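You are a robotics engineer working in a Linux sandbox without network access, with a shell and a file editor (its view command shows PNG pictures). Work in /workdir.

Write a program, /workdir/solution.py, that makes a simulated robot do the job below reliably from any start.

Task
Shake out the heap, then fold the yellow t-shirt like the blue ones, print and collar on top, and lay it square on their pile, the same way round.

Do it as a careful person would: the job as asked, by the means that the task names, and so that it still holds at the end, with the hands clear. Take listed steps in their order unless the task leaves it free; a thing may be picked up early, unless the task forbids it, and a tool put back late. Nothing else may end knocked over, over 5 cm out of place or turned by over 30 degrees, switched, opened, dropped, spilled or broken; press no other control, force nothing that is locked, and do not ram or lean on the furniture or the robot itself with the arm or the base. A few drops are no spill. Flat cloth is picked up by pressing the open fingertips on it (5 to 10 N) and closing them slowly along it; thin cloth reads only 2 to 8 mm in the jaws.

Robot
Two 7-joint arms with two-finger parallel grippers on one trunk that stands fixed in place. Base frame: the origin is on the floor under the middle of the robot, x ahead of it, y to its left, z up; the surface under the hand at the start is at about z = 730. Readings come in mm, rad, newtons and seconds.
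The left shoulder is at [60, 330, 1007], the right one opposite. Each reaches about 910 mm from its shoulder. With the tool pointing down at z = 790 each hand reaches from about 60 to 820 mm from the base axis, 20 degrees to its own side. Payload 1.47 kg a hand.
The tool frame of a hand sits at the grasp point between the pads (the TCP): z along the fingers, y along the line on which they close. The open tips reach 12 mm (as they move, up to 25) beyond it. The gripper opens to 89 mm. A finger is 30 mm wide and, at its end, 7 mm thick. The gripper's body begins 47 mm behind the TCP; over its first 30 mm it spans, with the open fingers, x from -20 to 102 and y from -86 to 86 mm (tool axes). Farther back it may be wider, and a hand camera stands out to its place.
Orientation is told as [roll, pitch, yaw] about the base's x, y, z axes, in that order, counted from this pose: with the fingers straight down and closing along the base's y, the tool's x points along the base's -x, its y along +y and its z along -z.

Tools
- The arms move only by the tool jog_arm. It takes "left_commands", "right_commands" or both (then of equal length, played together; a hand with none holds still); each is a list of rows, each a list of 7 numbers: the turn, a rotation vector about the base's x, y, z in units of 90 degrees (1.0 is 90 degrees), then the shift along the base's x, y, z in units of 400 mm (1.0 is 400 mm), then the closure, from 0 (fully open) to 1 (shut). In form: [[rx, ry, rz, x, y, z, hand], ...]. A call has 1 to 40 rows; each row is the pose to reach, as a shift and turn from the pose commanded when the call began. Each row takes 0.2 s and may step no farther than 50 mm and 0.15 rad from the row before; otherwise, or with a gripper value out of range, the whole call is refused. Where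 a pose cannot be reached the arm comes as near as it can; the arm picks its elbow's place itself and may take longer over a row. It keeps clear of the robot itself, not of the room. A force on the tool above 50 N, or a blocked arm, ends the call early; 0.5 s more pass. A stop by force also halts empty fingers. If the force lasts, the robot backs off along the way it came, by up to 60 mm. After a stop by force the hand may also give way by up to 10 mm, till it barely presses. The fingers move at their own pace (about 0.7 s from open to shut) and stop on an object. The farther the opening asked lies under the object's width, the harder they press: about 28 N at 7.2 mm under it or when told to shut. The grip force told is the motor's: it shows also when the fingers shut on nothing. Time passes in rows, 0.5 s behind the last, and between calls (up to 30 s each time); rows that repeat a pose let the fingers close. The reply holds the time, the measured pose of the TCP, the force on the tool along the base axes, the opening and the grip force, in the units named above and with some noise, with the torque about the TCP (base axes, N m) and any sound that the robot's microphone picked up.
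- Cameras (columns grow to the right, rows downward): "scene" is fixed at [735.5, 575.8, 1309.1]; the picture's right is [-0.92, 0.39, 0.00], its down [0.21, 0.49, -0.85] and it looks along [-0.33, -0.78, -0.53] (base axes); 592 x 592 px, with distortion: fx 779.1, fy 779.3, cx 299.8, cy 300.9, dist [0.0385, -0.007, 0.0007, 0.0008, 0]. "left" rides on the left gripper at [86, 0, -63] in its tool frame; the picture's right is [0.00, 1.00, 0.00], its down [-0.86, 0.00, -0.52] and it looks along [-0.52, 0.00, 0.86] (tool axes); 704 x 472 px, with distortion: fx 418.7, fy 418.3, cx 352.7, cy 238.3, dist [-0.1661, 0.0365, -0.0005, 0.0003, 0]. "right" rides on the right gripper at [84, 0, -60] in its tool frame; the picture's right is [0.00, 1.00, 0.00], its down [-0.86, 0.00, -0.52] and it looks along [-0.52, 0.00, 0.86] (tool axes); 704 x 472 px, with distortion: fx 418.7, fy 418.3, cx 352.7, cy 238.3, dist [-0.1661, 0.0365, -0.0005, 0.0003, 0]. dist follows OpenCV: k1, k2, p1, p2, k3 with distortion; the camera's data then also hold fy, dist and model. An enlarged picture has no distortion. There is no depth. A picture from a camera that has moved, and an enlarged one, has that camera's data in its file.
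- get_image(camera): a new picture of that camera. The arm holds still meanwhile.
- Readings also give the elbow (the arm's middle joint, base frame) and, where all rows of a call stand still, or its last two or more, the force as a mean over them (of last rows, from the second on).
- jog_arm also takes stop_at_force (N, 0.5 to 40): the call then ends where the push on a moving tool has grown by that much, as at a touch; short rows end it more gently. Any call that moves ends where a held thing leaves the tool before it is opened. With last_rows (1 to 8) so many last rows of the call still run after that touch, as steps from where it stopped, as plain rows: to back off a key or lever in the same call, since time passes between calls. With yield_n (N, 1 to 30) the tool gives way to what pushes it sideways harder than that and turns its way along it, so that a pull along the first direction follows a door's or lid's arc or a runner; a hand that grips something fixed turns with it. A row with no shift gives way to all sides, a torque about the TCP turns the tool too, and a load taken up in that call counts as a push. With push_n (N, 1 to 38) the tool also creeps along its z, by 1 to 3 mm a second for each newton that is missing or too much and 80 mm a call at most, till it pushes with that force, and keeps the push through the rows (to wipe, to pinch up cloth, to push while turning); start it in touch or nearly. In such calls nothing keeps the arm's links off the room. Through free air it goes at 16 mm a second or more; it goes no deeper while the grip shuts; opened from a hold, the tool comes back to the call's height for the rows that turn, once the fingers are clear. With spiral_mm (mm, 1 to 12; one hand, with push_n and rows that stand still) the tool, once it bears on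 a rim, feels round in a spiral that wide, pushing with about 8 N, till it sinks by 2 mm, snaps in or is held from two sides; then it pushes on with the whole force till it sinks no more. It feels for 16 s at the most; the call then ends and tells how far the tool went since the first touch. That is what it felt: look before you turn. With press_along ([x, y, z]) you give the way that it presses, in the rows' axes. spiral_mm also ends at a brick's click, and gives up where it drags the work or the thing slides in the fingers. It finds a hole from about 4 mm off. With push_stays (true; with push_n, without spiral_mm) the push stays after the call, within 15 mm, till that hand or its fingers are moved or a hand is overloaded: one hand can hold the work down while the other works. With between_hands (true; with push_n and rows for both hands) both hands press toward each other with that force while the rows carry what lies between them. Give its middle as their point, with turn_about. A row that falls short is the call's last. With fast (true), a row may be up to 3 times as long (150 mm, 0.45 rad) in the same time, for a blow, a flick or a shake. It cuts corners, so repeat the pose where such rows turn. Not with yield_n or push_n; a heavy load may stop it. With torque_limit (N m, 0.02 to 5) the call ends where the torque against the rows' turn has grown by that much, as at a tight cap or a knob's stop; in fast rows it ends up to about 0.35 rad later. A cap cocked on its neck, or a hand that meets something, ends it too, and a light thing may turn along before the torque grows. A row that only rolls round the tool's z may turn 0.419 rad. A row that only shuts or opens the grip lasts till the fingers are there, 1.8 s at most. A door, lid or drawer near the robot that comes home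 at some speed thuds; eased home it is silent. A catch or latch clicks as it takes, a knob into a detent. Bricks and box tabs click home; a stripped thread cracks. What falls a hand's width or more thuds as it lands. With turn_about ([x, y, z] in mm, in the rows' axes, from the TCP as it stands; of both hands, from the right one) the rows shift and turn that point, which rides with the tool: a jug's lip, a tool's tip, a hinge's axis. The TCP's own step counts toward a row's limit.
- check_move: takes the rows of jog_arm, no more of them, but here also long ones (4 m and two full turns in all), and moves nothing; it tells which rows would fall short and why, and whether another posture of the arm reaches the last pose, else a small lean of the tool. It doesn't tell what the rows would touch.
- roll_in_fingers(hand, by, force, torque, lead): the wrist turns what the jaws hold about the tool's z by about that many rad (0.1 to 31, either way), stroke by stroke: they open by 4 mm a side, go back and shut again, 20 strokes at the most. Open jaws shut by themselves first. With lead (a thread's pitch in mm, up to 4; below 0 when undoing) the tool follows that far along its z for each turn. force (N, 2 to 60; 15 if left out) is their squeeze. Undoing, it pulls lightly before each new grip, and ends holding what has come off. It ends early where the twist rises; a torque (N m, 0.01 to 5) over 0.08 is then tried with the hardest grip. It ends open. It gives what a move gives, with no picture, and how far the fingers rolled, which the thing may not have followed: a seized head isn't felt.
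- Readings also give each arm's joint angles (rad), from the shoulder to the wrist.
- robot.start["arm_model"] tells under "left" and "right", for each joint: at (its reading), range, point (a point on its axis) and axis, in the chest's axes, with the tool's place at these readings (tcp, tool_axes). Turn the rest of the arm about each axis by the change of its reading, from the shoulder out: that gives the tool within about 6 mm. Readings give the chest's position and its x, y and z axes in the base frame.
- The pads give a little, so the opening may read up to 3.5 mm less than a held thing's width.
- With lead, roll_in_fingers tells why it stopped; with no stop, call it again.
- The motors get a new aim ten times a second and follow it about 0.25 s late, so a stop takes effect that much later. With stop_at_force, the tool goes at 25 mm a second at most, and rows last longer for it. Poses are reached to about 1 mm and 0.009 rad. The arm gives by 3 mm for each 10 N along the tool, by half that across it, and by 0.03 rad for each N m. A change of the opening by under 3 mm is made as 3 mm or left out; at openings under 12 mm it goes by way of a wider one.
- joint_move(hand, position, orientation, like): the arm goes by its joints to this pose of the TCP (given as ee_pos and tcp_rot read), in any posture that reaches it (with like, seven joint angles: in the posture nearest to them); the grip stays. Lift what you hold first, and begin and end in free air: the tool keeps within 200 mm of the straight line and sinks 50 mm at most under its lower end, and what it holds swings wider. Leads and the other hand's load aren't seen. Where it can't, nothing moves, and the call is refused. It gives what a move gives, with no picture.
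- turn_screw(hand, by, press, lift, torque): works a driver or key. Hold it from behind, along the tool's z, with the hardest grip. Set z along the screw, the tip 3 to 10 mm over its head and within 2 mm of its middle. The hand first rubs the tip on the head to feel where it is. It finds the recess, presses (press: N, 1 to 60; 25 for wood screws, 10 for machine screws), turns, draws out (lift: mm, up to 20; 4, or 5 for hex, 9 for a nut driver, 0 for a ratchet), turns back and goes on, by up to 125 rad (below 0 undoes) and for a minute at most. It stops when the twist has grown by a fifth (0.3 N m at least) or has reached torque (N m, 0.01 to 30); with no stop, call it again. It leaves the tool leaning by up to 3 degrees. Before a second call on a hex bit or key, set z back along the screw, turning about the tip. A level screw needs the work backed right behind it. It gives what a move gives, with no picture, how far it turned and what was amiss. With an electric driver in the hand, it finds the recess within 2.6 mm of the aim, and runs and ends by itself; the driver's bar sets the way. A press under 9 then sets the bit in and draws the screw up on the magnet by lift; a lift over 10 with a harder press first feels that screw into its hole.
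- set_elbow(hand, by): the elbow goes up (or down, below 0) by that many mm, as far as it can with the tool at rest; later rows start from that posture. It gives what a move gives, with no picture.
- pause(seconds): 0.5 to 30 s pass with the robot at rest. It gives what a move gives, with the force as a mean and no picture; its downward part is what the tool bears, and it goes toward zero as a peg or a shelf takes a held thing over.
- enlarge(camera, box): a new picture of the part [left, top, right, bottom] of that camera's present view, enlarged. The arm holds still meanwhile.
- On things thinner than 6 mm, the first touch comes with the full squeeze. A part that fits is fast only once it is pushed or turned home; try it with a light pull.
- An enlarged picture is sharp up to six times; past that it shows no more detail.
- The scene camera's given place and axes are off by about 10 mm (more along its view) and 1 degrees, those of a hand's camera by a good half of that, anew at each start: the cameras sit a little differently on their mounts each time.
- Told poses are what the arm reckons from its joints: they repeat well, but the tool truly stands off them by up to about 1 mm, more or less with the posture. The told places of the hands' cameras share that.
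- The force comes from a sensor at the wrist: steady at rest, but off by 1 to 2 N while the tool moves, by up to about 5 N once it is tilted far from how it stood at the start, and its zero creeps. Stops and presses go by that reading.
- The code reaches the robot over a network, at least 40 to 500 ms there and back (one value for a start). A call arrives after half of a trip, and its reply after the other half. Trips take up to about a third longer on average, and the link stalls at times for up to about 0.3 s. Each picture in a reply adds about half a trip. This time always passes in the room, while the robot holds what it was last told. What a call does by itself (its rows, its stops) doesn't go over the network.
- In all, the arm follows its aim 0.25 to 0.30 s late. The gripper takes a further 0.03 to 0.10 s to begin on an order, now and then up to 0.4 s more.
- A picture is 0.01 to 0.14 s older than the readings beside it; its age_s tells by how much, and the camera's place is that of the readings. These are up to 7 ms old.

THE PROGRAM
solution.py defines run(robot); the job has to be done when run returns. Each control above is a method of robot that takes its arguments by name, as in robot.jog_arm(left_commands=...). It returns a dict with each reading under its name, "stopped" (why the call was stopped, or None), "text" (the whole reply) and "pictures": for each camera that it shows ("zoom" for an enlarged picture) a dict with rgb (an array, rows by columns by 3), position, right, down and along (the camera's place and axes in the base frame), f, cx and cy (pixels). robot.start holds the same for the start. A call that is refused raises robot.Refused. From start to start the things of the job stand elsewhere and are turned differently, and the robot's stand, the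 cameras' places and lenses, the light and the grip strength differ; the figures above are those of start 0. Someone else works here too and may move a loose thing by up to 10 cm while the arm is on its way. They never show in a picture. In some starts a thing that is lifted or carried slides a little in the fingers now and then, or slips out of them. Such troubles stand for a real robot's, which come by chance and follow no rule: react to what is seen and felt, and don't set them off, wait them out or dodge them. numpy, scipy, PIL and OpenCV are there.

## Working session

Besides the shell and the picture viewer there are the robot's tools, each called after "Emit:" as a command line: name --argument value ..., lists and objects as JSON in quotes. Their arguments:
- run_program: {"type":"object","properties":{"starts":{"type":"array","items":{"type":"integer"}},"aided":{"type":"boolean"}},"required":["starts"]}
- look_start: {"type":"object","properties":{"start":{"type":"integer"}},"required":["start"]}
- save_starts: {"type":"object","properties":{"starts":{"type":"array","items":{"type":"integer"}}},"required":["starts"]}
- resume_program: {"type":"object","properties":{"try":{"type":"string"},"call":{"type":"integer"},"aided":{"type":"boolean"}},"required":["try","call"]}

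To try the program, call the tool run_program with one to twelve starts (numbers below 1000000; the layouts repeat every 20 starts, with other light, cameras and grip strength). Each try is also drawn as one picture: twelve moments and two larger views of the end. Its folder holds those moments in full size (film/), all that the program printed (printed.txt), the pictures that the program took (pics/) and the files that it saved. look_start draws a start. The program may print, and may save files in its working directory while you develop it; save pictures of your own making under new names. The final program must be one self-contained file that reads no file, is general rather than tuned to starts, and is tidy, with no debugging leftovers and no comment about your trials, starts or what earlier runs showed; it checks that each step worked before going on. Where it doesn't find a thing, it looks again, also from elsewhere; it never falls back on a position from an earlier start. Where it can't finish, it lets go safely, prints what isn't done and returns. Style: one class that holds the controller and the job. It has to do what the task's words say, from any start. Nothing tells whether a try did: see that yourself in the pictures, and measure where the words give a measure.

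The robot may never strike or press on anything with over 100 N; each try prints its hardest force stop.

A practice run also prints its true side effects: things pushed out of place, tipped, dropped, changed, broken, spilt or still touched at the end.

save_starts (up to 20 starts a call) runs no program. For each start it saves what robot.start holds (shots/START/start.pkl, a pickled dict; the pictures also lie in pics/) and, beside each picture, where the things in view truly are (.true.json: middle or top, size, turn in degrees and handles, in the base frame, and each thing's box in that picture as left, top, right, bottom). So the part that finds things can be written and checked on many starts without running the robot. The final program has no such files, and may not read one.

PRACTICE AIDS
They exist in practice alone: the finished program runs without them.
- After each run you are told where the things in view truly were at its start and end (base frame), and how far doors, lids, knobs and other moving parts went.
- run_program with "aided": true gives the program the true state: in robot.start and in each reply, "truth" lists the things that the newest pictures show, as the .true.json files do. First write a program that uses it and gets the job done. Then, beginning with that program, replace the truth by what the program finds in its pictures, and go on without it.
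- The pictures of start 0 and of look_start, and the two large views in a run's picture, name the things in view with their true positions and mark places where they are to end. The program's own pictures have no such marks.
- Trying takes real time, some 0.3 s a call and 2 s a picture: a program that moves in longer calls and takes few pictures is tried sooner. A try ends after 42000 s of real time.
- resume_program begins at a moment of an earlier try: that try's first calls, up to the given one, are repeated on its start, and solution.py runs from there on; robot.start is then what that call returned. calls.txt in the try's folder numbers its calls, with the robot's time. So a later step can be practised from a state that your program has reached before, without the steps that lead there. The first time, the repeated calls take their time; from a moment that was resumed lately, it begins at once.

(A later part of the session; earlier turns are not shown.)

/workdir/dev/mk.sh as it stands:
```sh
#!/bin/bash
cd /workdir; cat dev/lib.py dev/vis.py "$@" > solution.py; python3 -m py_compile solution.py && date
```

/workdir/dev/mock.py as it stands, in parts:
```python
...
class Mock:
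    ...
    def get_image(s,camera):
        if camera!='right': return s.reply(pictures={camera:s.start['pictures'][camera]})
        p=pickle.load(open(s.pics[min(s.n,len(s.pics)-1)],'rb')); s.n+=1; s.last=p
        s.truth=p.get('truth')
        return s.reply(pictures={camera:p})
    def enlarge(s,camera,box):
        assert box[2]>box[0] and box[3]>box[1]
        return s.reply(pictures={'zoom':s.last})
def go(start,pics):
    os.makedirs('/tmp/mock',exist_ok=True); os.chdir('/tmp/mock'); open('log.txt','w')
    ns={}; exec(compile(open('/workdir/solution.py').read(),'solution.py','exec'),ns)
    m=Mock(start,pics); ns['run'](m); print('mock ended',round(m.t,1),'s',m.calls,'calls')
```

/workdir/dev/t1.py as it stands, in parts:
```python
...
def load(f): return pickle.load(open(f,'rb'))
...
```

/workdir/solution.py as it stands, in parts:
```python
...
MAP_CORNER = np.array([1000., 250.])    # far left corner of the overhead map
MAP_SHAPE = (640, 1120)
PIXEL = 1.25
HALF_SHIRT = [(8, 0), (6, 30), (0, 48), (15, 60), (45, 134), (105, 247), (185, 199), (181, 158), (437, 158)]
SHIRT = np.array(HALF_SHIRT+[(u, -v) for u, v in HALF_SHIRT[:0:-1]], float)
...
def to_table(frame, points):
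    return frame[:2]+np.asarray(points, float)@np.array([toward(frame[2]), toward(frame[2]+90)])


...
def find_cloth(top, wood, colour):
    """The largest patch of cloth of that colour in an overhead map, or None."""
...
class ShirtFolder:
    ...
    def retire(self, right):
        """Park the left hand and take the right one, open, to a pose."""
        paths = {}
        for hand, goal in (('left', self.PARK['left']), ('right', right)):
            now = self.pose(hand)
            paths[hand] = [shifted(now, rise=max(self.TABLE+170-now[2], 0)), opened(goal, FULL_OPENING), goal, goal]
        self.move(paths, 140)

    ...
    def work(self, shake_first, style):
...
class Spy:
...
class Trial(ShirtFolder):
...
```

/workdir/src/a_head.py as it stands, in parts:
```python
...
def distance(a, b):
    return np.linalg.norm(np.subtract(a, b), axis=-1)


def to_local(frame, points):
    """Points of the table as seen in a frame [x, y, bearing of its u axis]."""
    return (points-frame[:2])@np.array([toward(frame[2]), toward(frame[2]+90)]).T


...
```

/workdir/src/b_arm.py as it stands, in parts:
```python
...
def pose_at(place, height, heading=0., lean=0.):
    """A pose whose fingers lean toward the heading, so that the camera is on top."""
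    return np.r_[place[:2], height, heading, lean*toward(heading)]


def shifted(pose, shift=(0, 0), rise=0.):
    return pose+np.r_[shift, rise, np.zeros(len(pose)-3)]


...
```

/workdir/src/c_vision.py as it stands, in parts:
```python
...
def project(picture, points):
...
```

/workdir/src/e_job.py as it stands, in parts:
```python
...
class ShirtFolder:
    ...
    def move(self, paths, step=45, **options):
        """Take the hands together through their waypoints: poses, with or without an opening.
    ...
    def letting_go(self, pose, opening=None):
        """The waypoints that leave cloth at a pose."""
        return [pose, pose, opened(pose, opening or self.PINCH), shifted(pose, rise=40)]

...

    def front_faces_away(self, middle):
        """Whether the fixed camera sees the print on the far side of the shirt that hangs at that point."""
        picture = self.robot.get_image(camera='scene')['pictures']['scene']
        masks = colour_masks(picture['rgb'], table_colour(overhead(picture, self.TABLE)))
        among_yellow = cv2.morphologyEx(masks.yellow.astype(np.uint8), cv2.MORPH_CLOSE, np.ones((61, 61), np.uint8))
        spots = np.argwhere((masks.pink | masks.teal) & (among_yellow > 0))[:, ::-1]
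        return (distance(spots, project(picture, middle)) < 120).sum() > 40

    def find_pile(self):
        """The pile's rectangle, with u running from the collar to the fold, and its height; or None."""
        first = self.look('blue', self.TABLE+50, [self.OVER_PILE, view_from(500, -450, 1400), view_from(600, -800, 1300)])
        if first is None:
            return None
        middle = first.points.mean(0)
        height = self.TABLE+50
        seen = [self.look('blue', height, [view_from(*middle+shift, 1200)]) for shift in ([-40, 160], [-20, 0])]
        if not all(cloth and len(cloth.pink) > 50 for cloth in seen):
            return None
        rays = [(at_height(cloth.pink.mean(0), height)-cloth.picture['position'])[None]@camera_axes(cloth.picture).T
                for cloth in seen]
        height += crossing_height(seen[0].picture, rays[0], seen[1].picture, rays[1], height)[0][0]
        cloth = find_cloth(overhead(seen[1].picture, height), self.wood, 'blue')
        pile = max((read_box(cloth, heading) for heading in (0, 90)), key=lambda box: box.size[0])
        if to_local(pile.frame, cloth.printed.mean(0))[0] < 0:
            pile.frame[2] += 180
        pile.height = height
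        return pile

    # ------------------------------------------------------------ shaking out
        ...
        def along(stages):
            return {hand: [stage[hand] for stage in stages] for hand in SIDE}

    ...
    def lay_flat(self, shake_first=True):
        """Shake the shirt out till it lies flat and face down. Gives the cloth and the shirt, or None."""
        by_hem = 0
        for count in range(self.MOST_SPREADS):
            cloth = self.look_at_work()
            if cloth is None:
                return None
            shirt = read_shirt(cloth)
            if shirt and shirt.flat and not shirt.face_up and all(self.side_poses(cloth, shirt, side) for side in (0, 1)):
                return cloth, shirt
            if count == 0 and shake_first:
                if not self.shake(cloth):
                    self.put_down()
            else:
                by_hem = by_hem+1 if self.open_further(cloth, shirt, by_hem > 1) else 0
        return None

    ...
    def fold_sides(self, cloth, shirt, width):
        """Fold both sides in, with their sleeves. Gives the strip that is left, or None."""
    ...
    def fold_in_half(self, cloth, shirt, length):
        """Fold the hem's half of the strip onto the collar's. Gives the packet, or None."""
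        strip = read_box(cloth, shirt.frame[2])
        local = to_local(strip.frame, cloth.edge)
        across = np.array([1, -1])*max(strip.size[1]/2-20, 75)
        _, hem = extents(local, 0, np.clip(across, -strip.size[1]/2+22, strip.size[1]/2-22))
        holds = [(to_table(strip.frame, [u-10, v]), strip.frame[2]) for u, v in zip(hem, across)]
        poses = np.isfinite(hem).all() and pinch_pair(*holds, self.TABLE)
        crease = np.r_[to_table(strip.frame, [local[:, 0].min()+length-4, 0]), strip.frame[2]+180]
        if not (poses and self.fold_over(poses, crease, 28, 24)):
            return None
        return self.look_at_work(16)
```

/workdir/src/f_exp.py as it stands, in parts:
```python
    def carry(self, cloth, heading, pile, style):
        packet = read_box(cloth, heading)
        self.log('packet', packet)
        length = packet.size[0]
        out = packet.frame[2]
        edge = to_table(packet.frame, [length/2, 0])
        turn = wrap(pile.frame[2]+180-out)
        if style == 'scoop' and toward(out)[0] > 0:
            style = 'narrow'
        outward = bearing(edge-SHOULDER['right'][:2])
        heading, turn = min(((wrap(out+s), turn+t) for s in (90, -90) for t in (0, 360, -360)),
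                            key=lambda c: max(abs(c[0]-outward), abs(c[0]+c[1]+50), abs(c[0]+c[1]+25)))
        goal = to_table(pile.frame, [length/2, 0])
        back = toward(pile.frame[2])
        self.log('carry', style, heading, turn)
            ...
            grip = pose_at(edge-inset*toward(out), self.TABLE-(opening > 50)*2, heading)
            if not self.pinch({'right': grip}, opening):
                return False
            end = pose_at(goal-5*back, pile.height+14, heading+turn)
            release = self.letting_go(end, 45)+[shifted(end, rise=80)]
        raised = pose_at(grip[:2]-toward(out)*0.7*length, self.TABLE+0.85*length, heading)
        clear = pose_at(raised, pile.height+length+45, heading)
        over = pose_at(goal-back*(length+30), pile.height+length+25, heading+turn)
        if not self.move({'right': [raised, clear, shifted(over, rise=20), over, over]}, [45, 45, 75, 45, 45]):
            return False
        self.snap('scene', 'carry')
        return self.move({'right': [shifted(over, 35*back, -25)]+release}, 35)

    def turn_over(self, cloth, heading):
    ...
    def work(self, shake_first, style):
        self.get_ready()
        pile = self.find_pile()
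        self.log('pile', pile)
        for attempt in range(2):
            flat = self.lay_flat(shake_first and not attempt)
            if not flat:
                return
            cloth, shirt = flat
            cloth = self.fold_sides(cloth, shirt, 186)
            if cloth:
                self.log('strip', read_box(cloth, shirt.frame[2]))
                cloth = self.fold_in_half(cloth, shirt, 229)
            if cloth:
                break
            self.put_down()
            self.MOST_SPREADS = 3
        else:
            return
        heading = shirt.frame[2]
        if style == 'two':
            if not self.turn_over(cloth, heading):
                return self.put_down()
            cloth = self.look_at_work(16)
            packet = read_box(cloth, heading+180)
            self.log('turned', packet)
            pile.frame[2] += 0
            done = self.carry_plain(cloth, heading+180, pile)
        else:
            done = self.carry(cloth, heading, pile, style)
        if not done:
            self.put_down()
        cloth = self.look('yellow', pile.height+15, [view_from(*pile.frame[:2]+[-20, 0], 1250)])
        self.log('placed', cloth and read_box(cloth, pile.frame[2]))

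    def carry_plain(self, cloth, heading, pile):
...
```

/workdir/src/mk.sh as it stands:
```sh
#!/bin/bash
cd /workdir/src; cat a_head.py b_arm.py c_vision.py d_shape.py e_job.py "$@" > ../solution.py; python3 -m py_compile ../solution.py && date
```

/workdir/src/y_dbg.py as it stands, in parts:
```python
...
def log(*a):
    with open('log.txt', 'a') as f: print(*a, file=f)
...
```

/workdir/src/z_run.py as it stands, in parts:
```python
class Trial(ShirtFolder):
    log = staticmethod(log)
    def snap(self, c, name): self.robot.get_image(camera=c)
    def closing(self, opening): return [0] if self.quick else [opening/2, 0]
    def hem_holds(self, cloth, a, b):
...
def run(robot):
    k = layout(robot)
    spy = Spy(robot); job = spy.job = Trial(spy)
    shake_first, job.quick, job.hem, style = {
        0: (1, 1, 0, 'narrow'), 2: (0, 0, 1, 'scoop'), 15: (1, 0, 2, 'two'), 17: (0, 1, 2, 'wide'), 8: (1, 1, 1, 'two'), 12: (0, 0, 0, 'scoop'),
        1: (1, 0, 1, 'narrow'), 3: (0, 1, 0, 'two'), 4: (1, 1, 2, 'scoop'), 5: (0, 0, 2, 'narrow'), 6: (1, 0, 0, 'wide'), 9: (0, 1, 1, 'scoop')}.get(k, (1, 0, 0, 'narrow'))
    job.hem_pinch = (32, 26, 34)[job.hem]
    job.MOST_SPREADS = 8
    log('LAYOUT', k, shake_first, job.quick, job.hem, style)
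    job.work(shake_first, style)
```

View /workdir/v/a.png

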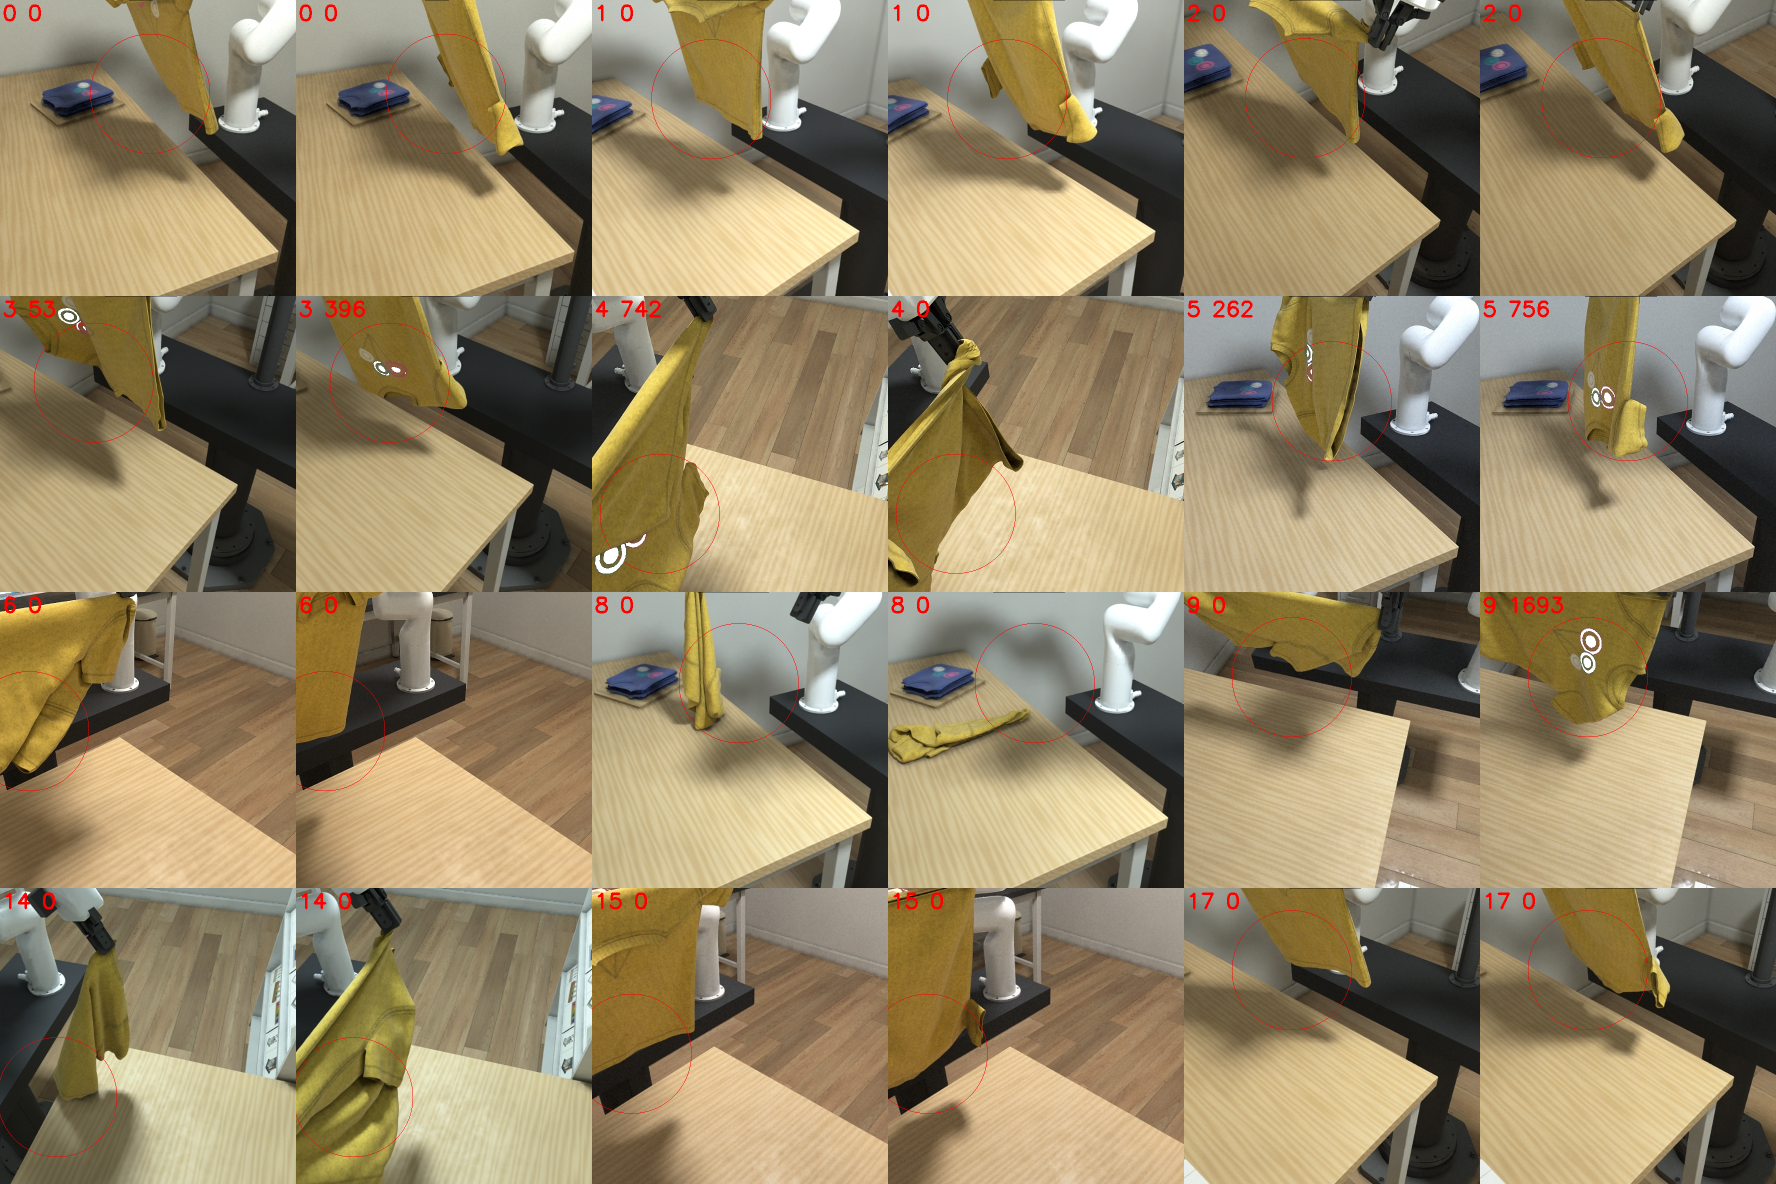

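```bash
cd /workdir; cat > dev/dry.py <<'E'
import sys; sys.path.insert(0,'/workdir/dev')
from mock import *
import cv2, json, time
os.makedirs('/tmp/mock',exist_ok=True); os.chdir('/tmp/mock'); open('log.txt','w')
exec(compile(open('/workdir/solution.py').read(),'solution.py','exec'))
WOOD=np.array([170.,150,110])
def synth(poly,face_up=False):
    top=np.full(MAP_SHAPE+(3,),WOOD,np.uint8)
    cv2.fillPoly(top,[np.int32(((MAP_CORNER-poly)/PIXEL)[:,::-1].round())],(190,150,40))
    return find_cloth(top,WOOD,'yellow')
def stages(frame,w=93):
    half=np.array(HALF_SHIRT,float)
    one=np.array([(8,0),(0,48),(30,w),(437,w)]+[(u,-v) for u,v in HALF_SHIRT[:0:-1]],float)
    strip=np.array([(8,0),(0,48),(30,w),(437,w),(437,-w),(30,-w),(0,-48)],float)
    pack=np.array([(8,0),(0,48),(20,w),(224,w),(224,-w),(20,-w),(0,-48)],float)
    return [synth(to_table(frame,p)) for p in (SHIRT,one,strip,pack,pack,pack)]
def pile_of(start):
    for f in glob.glob(f'/workdir/shots/{start}/pics/*.true.json'):
        d=json.load(open(f)); d=d if isinstance(d,list) else d.get('things',d)
        t=[t for t in d if 'blue' in t['name']]
        if t:
            t=max(t,key=lambda t:t['centre'][2]); return SimpleNamespace(frame=np.r_[t['centre'][:2],t['yaw']+270.],size=np.array([220,180.]),height=778.)
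def dry(start,frame,style):
    m=Mock(start,[f'/workdir/runs/005_start0/p_0{i}_v{i}.pkl' for i in range(4)])
    spy=Spy(m); job=spy.job=Trial(spy); job.quick=0; job.hem=0
    seq=stages(np.array(frame,float))
    def look(colour,height,views):
        job.retire(views[0]); return seq.pop(0) if seq else None
    job.look=look; pile=pile_of(start)
    if pile is None: return
    job.find_pile=lambda:pile
    globals()['mounting_error']=lambda *a:np.zeros(6)
    print('==',start,frame,style,pile.frame)
    job.work(0,style); print('   t',round(m.t,1),'left',len(seq))
if __name__=='__main__':
    for st,fr in ((0,(770,-140,180)),(9,(310,-140,0)),(5,(780,-130,185)),(8,(305,-150,-5))):
        for style in ('narrow','scoop','two'):
            dry(st,fr,style)
E
python3 dev/dry.py
```

```text
(no output)
```

```bash
cd /workdir; ls shots/0 shots/0/pics; cat shots/0/pics/000_scene.true.json | head -50
```

```text
shots/0:
pics
start.pkl

shots/0/pics:
000_left.json
000_left.png
000_left.true.json
000_right.json
000_right.png
000_right.true.json
000_scene.json
000_scene.png
000_scene.true.json
{"time_s": 0.0, "things": [{"name": "yellow t-shirt", "centre": [521.0, -155.0, 758.0], "corners": [[431.0, -221.0, 741.0], [568.0, -272.0, 737.0], [596.0, -89.0, 768.0], [514.0, -35.0, 742.0]], "top_z": 803.0, "own_corners": [[490.0, -97.0, 732.0], [448.0, -178.0, 732.0], [449.0, -219.0, 731.0], [549.0, -66.0, 731.0]], "lies_open": 0.21, "neck": [575.0, -241.0, 732.0], "box": [155, 316, 313, 454]}]}
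```

```bash
cd /workdir; python3 - <<'E'
s=open('dev/dry.py').read()
a=s.index('def pile_of'); b=s.index('def dry')
s=s[:a]+'''def pile_of(start):
    for f in sorted(glob.glob(f'/workdir/runs/00[45]_start{start}/p_0[0-3]*.pkl')):
        t=[t for t in pickle.load(open(f,'rb'))['truth'] if 'blue' in t['name']]
        if len(t)==2:
            t=max(t,key=lambda t:t['centre'][2]); return SimpleNamespace(frame=np.r_[t['centre'][:2],t['yaw']+270.],size=np.array([220,180.]),height=778.)
'''+s[b:]
open('dev/dry.py','w').write(s)
E
time python3 dev/dry.py
```

```text
== 0 (770, -140, 180) narrow [ 478. -712.  195.]
MOCK call 19 row 4 arms near (np.float64(6.001739139157657), 'knuckles', 'knuckles')
MOCK call 20 row 0 arms near (np.float64(6.0022942487672), 'knuckles', 'knuckles')
MOCK call 21 row 0 arms near (np.float64(5.998557067902979), 'knuckles', 'knuckles')
   t 71.1 left 1
== 0 (770, -140, 180) scoop [ 478. -712.  195.]
MOCK call 19 row 4 arms near (np.float64(6.001739139157657), 'knuckles', 'knuckles')
MOCK call 20 row 0 arms near (np.float64(6.0022942487672), 'knuckles', 'knuckles')
MOCK call 21 row 0 arms near (np.float64(5.998557067902979), 'knuckles', 'knuckles')
   t 71.7 left 1
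== 0 (770, -140, 180) two [ 478. -712.  195.]
MOCK call 19 row 4 arms near (np.float64(6.001739139157657), 'knuckles', 'knuckles')
MOCK call 20 row 0 arms near (np.float64(6.0022942487672), 'knuckles', 'knuckles')
MOCK call 21 row 0 arms near (np.float64(5.998557067902979), 'knuckles', 'knuckles')
MOCK call 23 row 4 arms near (np.float64(5.951318004562559), 'knuckles', 'knuckles')
MOCK call 24 row 0 arms near (np.float64(6.001678008208202), 'knuckles', 'knuckles')
MOCK call 25 row 0 arms near (np.float64(8.001837950046195), 'knuckles', 'knuckles')
   t 82.9 left 0
== 9 (310, -140, 0) narrow [ 498. -854.  183.]
MOCK call 14 row 0 arms near (np.float64(-5.874456182819387), 'hand', 'fore')
   t 68.7 left 1
== 9 (310, -140, 0) scoop [ 498. -854.  183.]
MOCK call 14 row 0 arms near (np.float64(-5.874456182819387), 'hand', 'fore')
   t 68.7 left 1
== 9 (310, -140, 0) two [ 498. -854.  183.]
MOCK call 14 row 0 arms near (np.float64(-5.874456182819387), 'hand', 'fore')
MOCK call 23 row 4 arms near (np.float64(5.9604493853578475), 'knuckles', 'knuckles')
MOCK call 24 row 0 arms near (np.float64(6.001881997537787), 'knuckles', 'knuckles')
MOCK call 25 row 0 arms near (np.float64(6.006473947551335), 'knuckles', 'knuckles')
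MOCK call 26 row 0 arms near (np.float64(6.0008762094666395), 'knuckles', 'knuckles')
   t 80.3 left 0
== 5 (780, -130, 185) narrow [ 477. -803.  156.]
MOCK call 19 row 4 arms near (np.float64(6.002605871056396), 'knuckles', 'knuckles')
MOCK call 20 row 0 arms near (np.float64(6.002653696331812), 'knuckles', 'knuckles')
MOCK call 21 row 0 arms near (np.float64(6.01452228213185), 'knuckles', 'knuckles')
   t 71.9 left 1
== 5 (780, -130, 185) scoop [ 477. -803.  156.]
MOCK call 19 row 4 arms near (np.float64(6.002605871056396), 'knuckles', 'knuckles')
MOCK call 20 row 0 arms near (np.float64(6.002653696331812), 'knuckles', 'knuckles')
MOCK call 21 row 0 arms near (np.float64(6.01452228213185), 'knuckles', 'knuckles')
   t 72.5 left 1
== 5 (780, -130, 185) two [ 477. -803.  156.]
MOCK call 19 row 4 arms near (np.float64(6.002605871056396), 'knuckles', 'knuckles')
MOCK call 20 row 0 arms near (np.float64(6.002653696331812), 'knuckles', 'knuckles')
MOCK call 21 row 0 arms near (np.float64(6.01452228213185), 'knuckles', 'knuckles')
MOCK call 23 row 4 arms near (np.float64(5.8910336998318655), 'knuckles', 'knuckles')
MOCK call 24 row 0 arms near (np.float64(6.002031173545511), 'knuckles', 'knuckles')
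MOCK call 25 row 0 arms near (np.float64(8.63520586720773), 'knuckles', 'knuckles')
   t 84.1 left 0
== 8 (305, -150, -5) narrow [ 510. -778.  210.]
MOCK call 14 row 0 arms near (np.float64(5.020468173300898), 'hand', 'fore')
   t 68.5 left 1
== 8 (305, -150, -5) scoop [ 510. -778.  210.]
MOCK call 14 row 0 arms near (np.float64(5.020468173300898), 'hand', 'fore')
   t 68.5 left 1
== 8 (305, -150, -5) two [ 510. -778.  210.]
MOCK call 14 row 0 arms near (np.float64(5.020468173300898), 'hand', 'fore')
MOCK call 23 row 4 arms near (np.float64(5.953560395912518), 'knuckles', 'knuckles')
MOCK call 24 row 0 arms near (np.float64(6.002497622481869), 'knuckles', 'knuckles')
MOCK call 25 row 0 arms near (np.float64(6.009168337134319), 'knuckles', 'knuckles')
MOCK call 26 row 0 arms near (np.float64(6.0014371432329625), 'knuckles', 'knuckles')
   t 80.1 left 0
real	0m18.576s
user	0m18.246s
sys	0m0.337s
```

```bash
cd /workdir; python3 - <<'E'
s=open('src/e_job.py').read()
s=s.replace("""        pile.height = height
        return pile
""","""        along = to_local(pile.frame, cloth.edge)[:, 0]
        pile.frame[:2] = to_table(pile.frame, [(along.min()+along.max())/2, 0])
        pile.size[0], pile.height = np.ptp(along), height+4
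        return pile
""")
s=s.replace("""        across = np.array([1, -1])*max(strip.size[1]/2-20, 75)
""","""        across = np.array([1, -1])*max(strip.size[1]/2-20, 75-10*self.along_hem)
""")
s=s.replace("holds = [(to_table(strip.frame, [u-10, v]), strip.frame[2]) for u, v in zip(hem, across)]",
 "holds = [(to_table(strip.frame, [u-10-4*self.along_hem, v]), strip.frame[2]+90*self.along_hem) for u, v in zip(hem, across)]")
open('src/e_job.py','w').write(s)

s=open('src/f_exp.py').read()
s=s.replace("""        if not self.move({'right': [raised, clear, shifted(over, rise=20), over, over]}, [45, 45, 75, 45, 45]):
            return False
        self.snap('scene', 'carry')
        return self.move({'right': [shifted(over, 35*back, -25)]+release}, 35)
""","""        if not self.move({'right': [raised, clear]}, 45):
            return False
        self.snap(clear[:3]-[0, 0, 130])
        if not self.move({'right': [shifted(over, rise=20), over, over]}, [75, 45, 45]):
            return False
        self.snap(np.r_[pile.frame[:2], 900])
        if not self.move({'right': [shifted(over, 35*back, -25), end]}, 35):
            return False
        self.snap(np.r_[pile.frame[:2], 830])
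        return self.move({'right': release[1:]}, 35)
""")
s=s.replace("""        self.snap('scene', 'carry')
        return self.move({'right': [shifted(over, 35*back, -25)]+self.letting_go(end, 44)}, 35)""","""        self.snap(np.r_[pile.frame[:2], 900])
        return self.move({'right': [shifted(over, 35*back, -25)]+self.letting_go(end, 44)}, 35)""")
s=s.replace("self.fold_sides(cloth, shirt, 186)","self.fold_sides(cloth, shirt, 184)").replace("self.fold_in_half(cloth, shirt, 229)","self.fold_in_half(cloth, shirt, 224)")
s=s.replace("""            done = self.carry_plain(cloth, heading+180, pile)
        else:
""","""            self.watch()
            done = self.carry_plain(cloth, heading+180, pile)
        else:
            self.watch()
""")
s=s.replace("""        cloth = self.look('yellow', pile.height+15,""","""        self.snap(np.r_[pile.frame[:2], 800])
        cloth = self.look('yellow', pile.height+15,""")
s=s.replace("""        self.log('packet', packet)
        length = packet.size[0]
        out = packet.frame[2]
        edge = to_table(packet.frame, [length/2, 0])
""","""        self.log('packet', packet)
        length = packet.size[0]+8
        out = packet.frame[2]
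        edge = to_table(packet.frame, [packet.size[0]/2, 0])
""")
open('src/f_exp.py','w').write(s)

s=open('src/z_run.py').read()
s=s.replace("    def snap(self, c, name): self.robot.get_image(camera=c)\n","""    def watch(self): self.move({'left': [pose_at([520, 230], 1150, -90, 90)]}, 120)
    def snap(self, at):
        p = self.robot.get_image(camera='left')['pictures']['left']
        c = project(p, at); r = 230*p['f']/distance(at, p['position'])
        box = np.clip(np.r_[c-r, c+r], 0, [703, 471, 703, 471]).astype(int)
        if min(box[2:]-box[:2]) > 40: self.robot.enlarge(camera='left', box=box.tolist())
""")
s=s.replace("    job.MOST_SPREADS = 8\n","    job.MOST_SPREADS = 8; job.along_hem = k in (0, 2, 15, 3, 5, 9)\n")
s=s.replace("job.hem, style)\n    job.work","job.hem, style, job.along_hem)\n    job.work")
open('src/z_run.py','w').write(s)
s=open('dev/dry.py').read()
s=s.replace("job.hem=0","job.hem=0; job.along_hem=start in (0,9)")
open('dev/dry.py','w').write(s)
E
src/mk.sh f_exp.py y_dbg.py z_run.py; python3 dev/dry.py | grep -v knuckles; tail -30 /tmp/mock/log.txt
```

```text
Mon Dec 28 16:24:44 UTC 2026
== 0 (770, -140, 180) narrow [ 478. -712.  195.]
   t 77.9 left 1
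== 0 (770, -140, 180) scoop [ 478. -712.  195.]
   t 78.5 left 1
== 0 (770, -140, 180) two [ 478. -712.  195.]
   t 87.2 left 0
== 9 (310, -140, 0) narrow [ 498. -854.  183.]
MOCK call 14 row 0 arms near (np.float64(-6.107063711930266), 'hand', 'fore')
   t 76.2 left 1
== 9 (310, -140, 0) scoop [ 498. -854.  183.]
MOCK call 14 row 0 arms near (np.float64(-6.107063711930266), 'hand', 'fore')
   t 76.2 left 1
== 9 (310, -140, 0) two [ 498. -854.  183.]
MOCK call 14 row 0 arms near (np.float64(-6.107063711930266), 'hand', 'fore')
   t 85.4 left 0
== 5 (780, -130, 185) narrow [ 477. -803.  156.]
   t 78.1 left 1
== 5 (780, -130, 185) scoop [ 477. -803.  156.]
   t 78.7 left 1
== 5 (780, -130, 185) two [ 477. -803.  156.]
   t 87.8 left 0
== 8 (305, -150, -5) narrow [ 510. -778.  210.]
MOCK call 14 row 0 arms near (np.float64(4.7813406133201966), 'hand', 'fore')
   t 74.8 left 1
== 8 (305, -150, -5) scoop [ 510. -778.  210.]
MOCK call 14 row 0 arms near (np.float64(4.7813406133201966), 'hand', 'fore')
   t 74.8 left 1
== 8 (305, -150, -5) two [ 510. -778.  210.]
MOCK call 14 row 0 arms near (np.float64(4.7813406133201966), 'hand', 'fore')
   t 84.2 left 0
pile namespace(frame=array([ 510., -778.,  210.]), size=array([220., 180.]), height=778.0)
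[19.2 real 1] jog retire n=7 L [ 400.  380. 1074.] w89.0 F[0, 0, 0] q[-0.  -0.5 -0.1  2.2 -0.   1.4  1.1] R [ 438.6 -200.  1353.9] w89.0 F[0, 0, 0] q[-0.  -0.4  0.3  1.4 -0.   1.5  0.3] 
[22.2 real 1] jog pinch n=11 L [434.8  69.9 799. ] w32.0 F[0, 0, 0] q[ 0.6  0.2  0.   2.3 -0.   0.6 -0.8] R [740.9 -42.6 802.2] w32.0 F[0, 0, 0] q[ 0.2  1.   0.2  1.2 -0.1  0.8 -0.3] 
[24.2 real 1] jog pinch n=6 L [434.8  69.9 754. ] w5 F[0, 0, 0] q[ 0.6  0.3  0.   2.3 -0.   0.5 -0.8] R [740.9 -42.6 757.2] w5 F[0, 0, 0] q[ 0.3  1.   0.2  1.2 -0.1  0.7 -0.3] 
[27.4 real 1] jog fold_over n=12 L [ 412.4 -185.9  807. ] w32.0 F[0, 0, 0] q[ 0.9  0.7  0.1  1.5 -0.1  0.9 -0.4] R [ 732.6 -137.6  810.2] w32.0 F[0, 0, 0] q[ 0.1  0.8  0.2  1.4  0.   0.7 -0.5] 
[30.2 real 1] jog retire n=10 L [ 400.  380. 1074.] w89.0 F[0, 0, 0] q[ 0.3 -0.5 -0.3  2.2 -0.2  1.4  1.2] R [ 438.6 -200.  1353.9] w89.0 F[0, 0, 0] q[ 0.2 -0.4  0.2  1.4 -0.1  1.6  0.3] 
[33.4 real 1] jog pinch n=12 L [ 397.8 -378.3  802.2] w32.0 F[0, 0, 0] q[ 0.9  1.1  0.2  1.1  0.9  0.6 -1.6] R [ 712.2 -329.   800.9] w32.0 F[0, 0, 0] q[ 0.   0.9 -0.1  1.2  0.2  1.2 -2.3] 
[35.4 real 1] jog pinch n=6 L [ 397.8 -378.3  757.2] w5 F[0, 0, 0] q[ 0.9  1.2  0.2  1.1  1.   0.6 -1.7] R [ 712.2 -329.   755.9] w5 F[0, 0, 0] q[ 0.   1.  -0.1  1.2  0.2  1.1 -2.4] 
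[38.8 real 1] jog fold_over n=13 L [ 421.3 -110.   810.2] w32.0 F[0, 0, 0] q[ 0.6  0.5  0.1  2.   1.3  0.8 -2.3] R [ 718.8 -252.7  808.9] w32.0 F[0, 0, 0] q[ 0.1  0.9 -0.   1.1  0.1  1.2 -2.2] 
[42.0 real 1] jog retire n=12 L [ 400.  380. 1074.] w89.0 F[0, 0, 0] q[-0.1 -0.5 -0.1  2.2 -0.   1.4  1.1] R [ 438.6 -200.  1353.9] w89.0 F[0, 0, 0] q[ 0.3 -0.4  0.1  1.4 -0.2  1.6  0.4] 
strip namespace(frame=array([ 525.2, -169.2,   -5. ]), size=array([432.9, 186.8]), fill=np.float64(0.9955112071057437), sticking_out=np.float64(4.679628206338634))
[44.4 real 1] jog pinch n=8 L [ 729.1 -111.6  803. ] w32.0 F[0, 0, 0] q[ 0.6  1.1  0.1  1.1 -0.9  0.5  1.2] R [ 724.4 -261.8  799. ] w32.0 F[0, 0, 0] q[ 0.1  0.9 -0.1  1.2  0.1  1.   0.2] 
[46.4 real 1] jog pinch n=6 L [ 729.1 -111.6  758. ] w5 F[0, 0, 0] q[ 0.6  1.2  0.   1.  -0.9  0.5  1.2] R [ 724.4 -261.8  754. ] w5 F[0, 0, 0] q[ 0.1  0.9 -0.   1.2  0.   1.   0.2] 
[50.4 real 1] jog fold_over n=16 L [329.3 -76.9 822. ] w32.0 F[0, 0, 0] q[ 1.1  0.2  0.1  2.3 -1.3  0.6  2.2] R [ 338.8 -228.3  818. ] w32.0 F[0, 0, 0] q[ 0.3 -0.3  0.   2.8  0.   0.6  0.4] 
[52.6 real 1] jog retire n=7 L [ 400.  380. 1074.] w89.0 F[0, 0, 0] q[ 0.6 -0.6 -0.6  2.2 -0.3  1.5  1.4] R [ 438.6 -200.  1354. ] w89.0 F[0, 0, 0] q[ 0.3 -0.4  0.1  1.4 -0.2  1.6  0.4] 
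packet namespace(frame=array([ 418.8, -160.2,   -5. ]), size=array([220. , 186.7]), fill=np.float64(0.9979544353903862), sticking_out=np.float64(4.31965749826287))
[54.8 real 1] jog pinch n=7 L [524.9 -94.2 799. ] w32.0 F[0, 0, 0] q[ 0.9  0.7 -0.2  1.5  0.2  0.9  0.5] R [ 511.8 -243.6  799. ] w32.0 F[0, 0, 0] q[ 0.3  0.2 -0.1  2.3  0.   0.6  0.3] 
[56.8 real 1] jog pinch n=6 L [524.9 -94.2 754. ] w5 F[0, 0, 0] q[ 0.9  0.8 -0.2  1.5  0.2  0.8  0.6] R [ 511.8 -243.6  754. ] w5 F[0, 0, 0] q[ 0.2  0.4 -0.   2.3  0.   0.5  0.3] 
[62.6 real 2] jog turn_over n=25 L [335.6 -77.6 812. ] w32.0 F[0, 0, 0] q[ 1.   0.3 -0.   2.1  0.   0.7  0.9] R [ 322.6 -227.1  812. ] w32.0 F[0, 0, 0] q[ 0.3 -0.3  0.   2.9  0.   0.6  0.4] 
[64.8 real 2] jog retire n=7 L [ 400.  380. 1074.] w89.0 F[0, 0, 0] q[ 0.4 -0.5 -0.4  2.2 -0.2  1.5  1.3] R [ 438.6 -200.  1354. ] w89.0 F[0, 0, 0] q[ 0.3 -0.3  0.1  1.4 -0.2  1.6  0.4] 
turned namespace(frame=array([ 418.8, -160.2,  175. ]), size=array([220. , 186.7]), fill=np.float64(0.9979544353903862), sticking_out=np.float64(4.319657498262927))
[67.6 real 2] jog watch n=10 L [ 520.   254.  1149.9] w89.0 F[0, 0, 0] q[ 1.5 -1.  -1.5  2.   0.7  1.2 -1.8] 
[70.0 real 2] jog pinch n=8 R [ 321.1 -151.7  799. ] w44.0 F[0, 0, 0] q[ 0.1 -0.2  0.5  2.8  0.2  0.5  2.1] 
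[72.0 real 2] jog pinch n=6 R [ 321.1 -151.6  754. ] w5 F[0, 0, 0] q[ 0.2  0.   0.4  2.8 -0.   0.3  2.3] 
[76.6 real 2] jog carry_plain n=19 R [ 627.4 -705.5 1021.6] w5 F[0, 0, 0] q[-0.4  0.6 -0.2  1.1  0.1  1.2  0.4] 
   pic 4 left carry_plain call 32 open 0.21
[80.7 real 2] jog carry_plain n=15 R [ 425.1 -827.   845. ] w44.0 F[0, 0, 0] q[-0.8  0.6 -0.1  1.5  0.1  1.   0.1] 
   pic 5 left work call 34 open 0.21
[84.2 real 2] jog retire n=12 L [ 400.   380.  1074.2] w89.0 F[0, 0, 0] q[ 0.2 -0.5 -0.3  2.2 -0.1  1.4  1.2] R [ 448.6 -778.  1153.9] w89.0 F[0, 0, 0] q[-1.1  0.2  0.1  1.5  0.5  1.3 -1.1] 
placed namespace(frame=array([ 418.8, -160.2,  175. ]), size=array([220. , 186.7]), fill=np.float64(0.9979544353903862), sticking_out=np.float64(4.319657498262927))
```

```bash
cd /workdir; cat > dev/dry2.py <<'E'
import sys; sys.path.insert(0,'/workdir/dev')
from mock import *
for s in map(int,sys.argv[1:]):
    d=f'/workdir/runs/005_start{s}/'
    v=[d+f'p_0{i}_v{i}.pkl' for i in (0,1,2,3,2,3,2)]
    w=[f for f in sorted(glob.glob(d+'p_*.pkl')) if f.split('_')[-1][:-4] in ('heap','a1','a2','a3','a4','a5')]
    print('==',s); go(s,v+w)
    print(os.popen("grep -E 'pile|SPREAD|FRONT|strip|packet|carry|shake' log.txt | cut -c1-110").read())
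E
time python3 dev/dry2.py 0 3 5 17 9 2>&1 | grep -v "jog"
```

```text
== 0
mock ended 155.7 s 82 calls
   pic 5 zoom find_pile call 13 open 0.21
   pic 7 zoom find_pile call 16 open 0.21
   pic 9 zoom find_pile call 19 open 0.21
pile namespace(frame=array([ 477.3, -711.6,  195.4]), size=array([217.1, 174.6]), fill=np.float64(0.9887434811
SPREAD False None {'left': array([ 507.5, -121.1,  730. ,   32.8,    0. ,    0. ]), 'right': array([ 400.2, -4
SPREAD False None {'left': array([551.8, -48. , 730. ,  35.9,   0. ,   0. ]), 'right': array([ 399.2, -480.4, 
SPREAD False None {'left': array([351.1,  74.2, 730. , -87.3,   0. ,  -0. ]), 'right': array([ 567.9, -311. , 
SPREAD True None {'left': array([600.8, -57.8, 730. ,  53.1,   0. ,   0. ]), 'right': array([ 633.6, -345.6,  
FRONT False
SPREAD False None {'left': array([ 629.3,   -4.7,  730. , -115.9,   -0. ,   -0. ]), 'right': array([ 608.8, -3
SPREAD False None {'left': array([ 629.3,   -4.7,  730. , -115.9,   -0. ,   -0. ]), 'right': array([ 608.8, -3
SPREAD False None {'left': array([ 629.3,   -4.7,  730. , -115.9,   -0. ,   -0. ]), 'right': array([ 608.8, -3

== 3
mock ended 159.1 s 82 calls
   pic 5 zoom find_pile call 13 open 0.24
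   pic 7 zoom find_pile call 16 open 0.24
   pic 9 zoom find_pile call 19 open 0.24
pile namespace(frame=array([ 485.9, -709. ,  163. ]), size=array([218. , 176.1]), fill=np.float64(0.9864142794
SPREAD False None {'left': array([457.2, -80. , 730. , -88.7,   0. ,  -0. ]), 'right': array([ 393.7, -479.8, 
SPREAD False None {'left': array([451.8, -78.3, 730. , -70.6,   0. ,  -0. ]), 'right': array([ 388.8, -482.2, 
SPREAD True None {'left': array([379.5,  60.3, 730. , -95.3,  -0. ,  -0. ]), 'right': array([ 526.4, -162.7,  
FRONT False
SPREAD False None {'left': array([336.2, -29.9, 730. , -42.7,   0. ,  -0. ]), 'right': array([ 715.7, -228.6, 
SPREAD False None {'left': array([ 641.4,  -68.6,  734.1, -109.6,   -5.4,  -15.1]), 'right': array([ 582.2, -4
SPREAD False None {'left': array([ 641.4,  -68.6,  734.1, -109.6,   -5.4,  -15.1]), 'right': array([ 582.2, -4
SPREAD False None {'left': array([ 641.4,  -68.6,  734.1, -109.6,   -5.4,  -15.1]), 'right': array([ 582.2, -4

== 5
mock ended 158.3 s 82 calls
   pic 5 zoom find_pile call 13 open 0.24
   pic 7 zoom find_pile call 16 open 0.24
   pic 9 zoom find_pile call 19 open 0.24
pile namespace(frame=array([ 476.7, -799.4,  155.5]), size=array([214.6, 178.3]), fill=np.float64(0.9882281458
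SPREAD False None {'left': array([434.4, -67.8, 730. , -73.5,   0. ,  -0. ]), 'right': array([ 396. , -484.1, 
SPREAD False None {'left': array([433.5, -83.7, 730. , -55.3,   0. ,  -0. ]), 'right': array([ 394.4, -490. , 
SPREAD True None {'left': array([ 382.7,   40.9,  730. , -108.6,   -0. ,   -0. ]), 'right': array([ 541.4, -18
FRONT False
SPREAD True True {'left': array([ 608.9,    6.5,  730. , -128.6,   -0. ,   -0. ]), 'right': array([340. ,  -8.
SPREAD False None {'left': array([ 632.2,  -81. ,  732.1, -103.7,   -1.9,   -7.8]), 'right': array([ 307.1, -3
SPREAD False None {'left': array([ 632.2,  -81. ,  732.1, -103.7,   -1.9,   -7.8]), 'right': array([ 307.1, -3
SPREAD False None {'left': array([ 632.2,  -81. ,  732.1, -103.7,   -1.9,   -7.8]), 'right': array([ 307.1, -3

== 17
mock ended 174.1 s 93 calls
   pic 5 zoom find_pile call 13 open 0.2
   pic 7 zoom find_pile call 16 open 0.2
   pic 9 zoom find_pile call 19 open 0.2
pile namespace(frame=array([ 524.1, -772. ,  180. ]), size=array([218.2, 179.1]), fill=np.float64(0.9893815984
SPREAD False None {'left': array([ 450.5,  -81.6,  730. , -111.4,   -0. ,   -0. ]), 'right': array([ 387.9, -4
SPREAD False None {'left': array([ 485.3,  -41.4,  730. , -120.9,   -0. ,   -0. ]), 'right': array([ 397.1, -4
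SPREAD False None {'left': array([355.8,  83.8, 730. , -99.4,  -0. ,  -0. ]), 'right': array([ 575.3, -289.8, 
SPREAD True None {'left': array([ 581.1,  -34.8,  730. , -119.4,   -0. ,   -0. ]), 'right': array([ 645.8, -31
FRONT False
strip namespace(frame=array([ 507.3, -210.5,  184.3]), size=array([391.6, 319.1]), fill=np.float64(1.014420296
packet namespace(frame=array([ 506.7, -210.3,  184.7]), size=array([387.7, 316. ]), fill=np.float64(1.01273951
carry narrow 94.69243613742287 -184.69896257058565
   pic 29 left carry call 84 open 0.86
   pic 30 left carry call 86 open 0.86
   pic 31 left carry call 88 open 0.86

== 9
mock ended 157.4 s 81 calls
   pic 5 zoom find_pile call 13 open 0.24
   pic 7 zoom find_pile call 16 open 0.24
   pic 9 zoom find_pile call 19 open 0.24
pile namespace(frame=array([ 498.6, -850.2,  183.4]), size=array([218.5, 182. ]), fill=np.float64(0.9879693023
SPREAD False None {'left': array([ 410.8, -106.9,  730. ,  -69.7,    0. ,   -0. ]), 'right': array([ 391. , -4
SPREAD False None {'left': array([485. , -75.8, 730. ,  37.5,   0. ,   0. ]), 'right': array([ 393.1, -487.9, 
SPREAD False None {'left': array([476. , -24.5, 730. ,  24.1,   0. ,   0. ]), 'right': array([ 326.8, -414.3, 
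SPREAD False None {'left': array([347.6,   6.4, 730. , -77. ,   0. ,  -0. ]), 'right': array([ 704.8, -213.6, 
SPREAD False None {'left': array([347.4,   5.6, 730. , -74.5,   0. ,  -0. ]), 'right': array([ 704.7, -214.5, 
SPREAD False None {'left': array([347.4,   5.6, 730. , -74.5,   0. ,  -0. ]), 'right': array([ 704.7, -214.5, 
SPREAD False None {'left': array([347.4,   5.6, 730. , -74.5,   0. ,  -0. ]), 'right': array([ 704.7, -214.5, 

real	0m37.158s
user	0m35.185s
sys	0m3.558s
```

```bash
cd /workdir; python3 - <<'E'
s=open('src/e_job.py').read()
s=s.replace("if shirt and shirt.flat and not shirt.face_up and all(","if shirt and self.good_enough(shirt, count) and not shirt.face_up and all(")
open('src/e_job.py','w').write(s)
s=open('src/z_run.py').read()
s=s.replace("    def front_faces_away","""    def good_enough(self, shirt, count):
        log('SHIRT', count, shirt.frame, 'flat', shirt.flat, 'hem', shirt.hem_good, 'up', shirt.face_up)
        return shirt.flat or (count >= 5 and shirt.hem_good) or count >= 7
    def front_faces_away""")
open('src/z_run.py','w').write(s)
E
src/mk.sh f_exp.py y_dbg.py z_run.py; python3 dev/dry2.py 0 | tail -12
```

```text
SPREAD False None {'left': array([ 629.3,   -4.7,  730. , -115.9,   -0. ,   -0. ]), 'right': array([ 608.8, -3
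strip namespace(frame=array([ 517.6, -206.9,  183.6]), size=array([375.5, 297.1]), fill=np.float64(1.037225871
packet namespace(frame=array([ 517.5, -206.5,  183.8]), size=array([370.4, 293.1]), fill=np.float64(1.04160661
carry narrow 93.82774836236968 -168.38024307504463
[187.9 real 7] jog carry n=14 R [ 601.2 -201.8 1224.9] w5 F[0, 0, 0] q[ 0.4  0.2 -0.2  1.1  0.   1.6 -1.4] 
   pic 33 left carry call 100 open 0.8
[192.4 real 7] jog carry n=17 R [ 676.8 -647.1 1201.7] w5 F[0, 0, 0] q[-0.2  0.4 -0.4  1.1  0.2  1.1  0.7] 
   pic 34 left carry call 102 open 0.8
[197.1 real 7] jog carry n=18 R [ 299.8 -760.7  816.2] w5 F[0, 0, 0] q[-0.8  0.3 -0.3  2.1  0.1  0.7  0.1] 
   pic 35 left carry call 104 open 0.8
[199.4 real 7] jog carry n=6 R [ 299.8 -760.7  896.3] w45.0 F[0, 0, 0] q[-0.8  0.2 -0.2  2.1  0.   0.9  0.2] 

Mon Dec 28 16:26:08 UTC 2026
```

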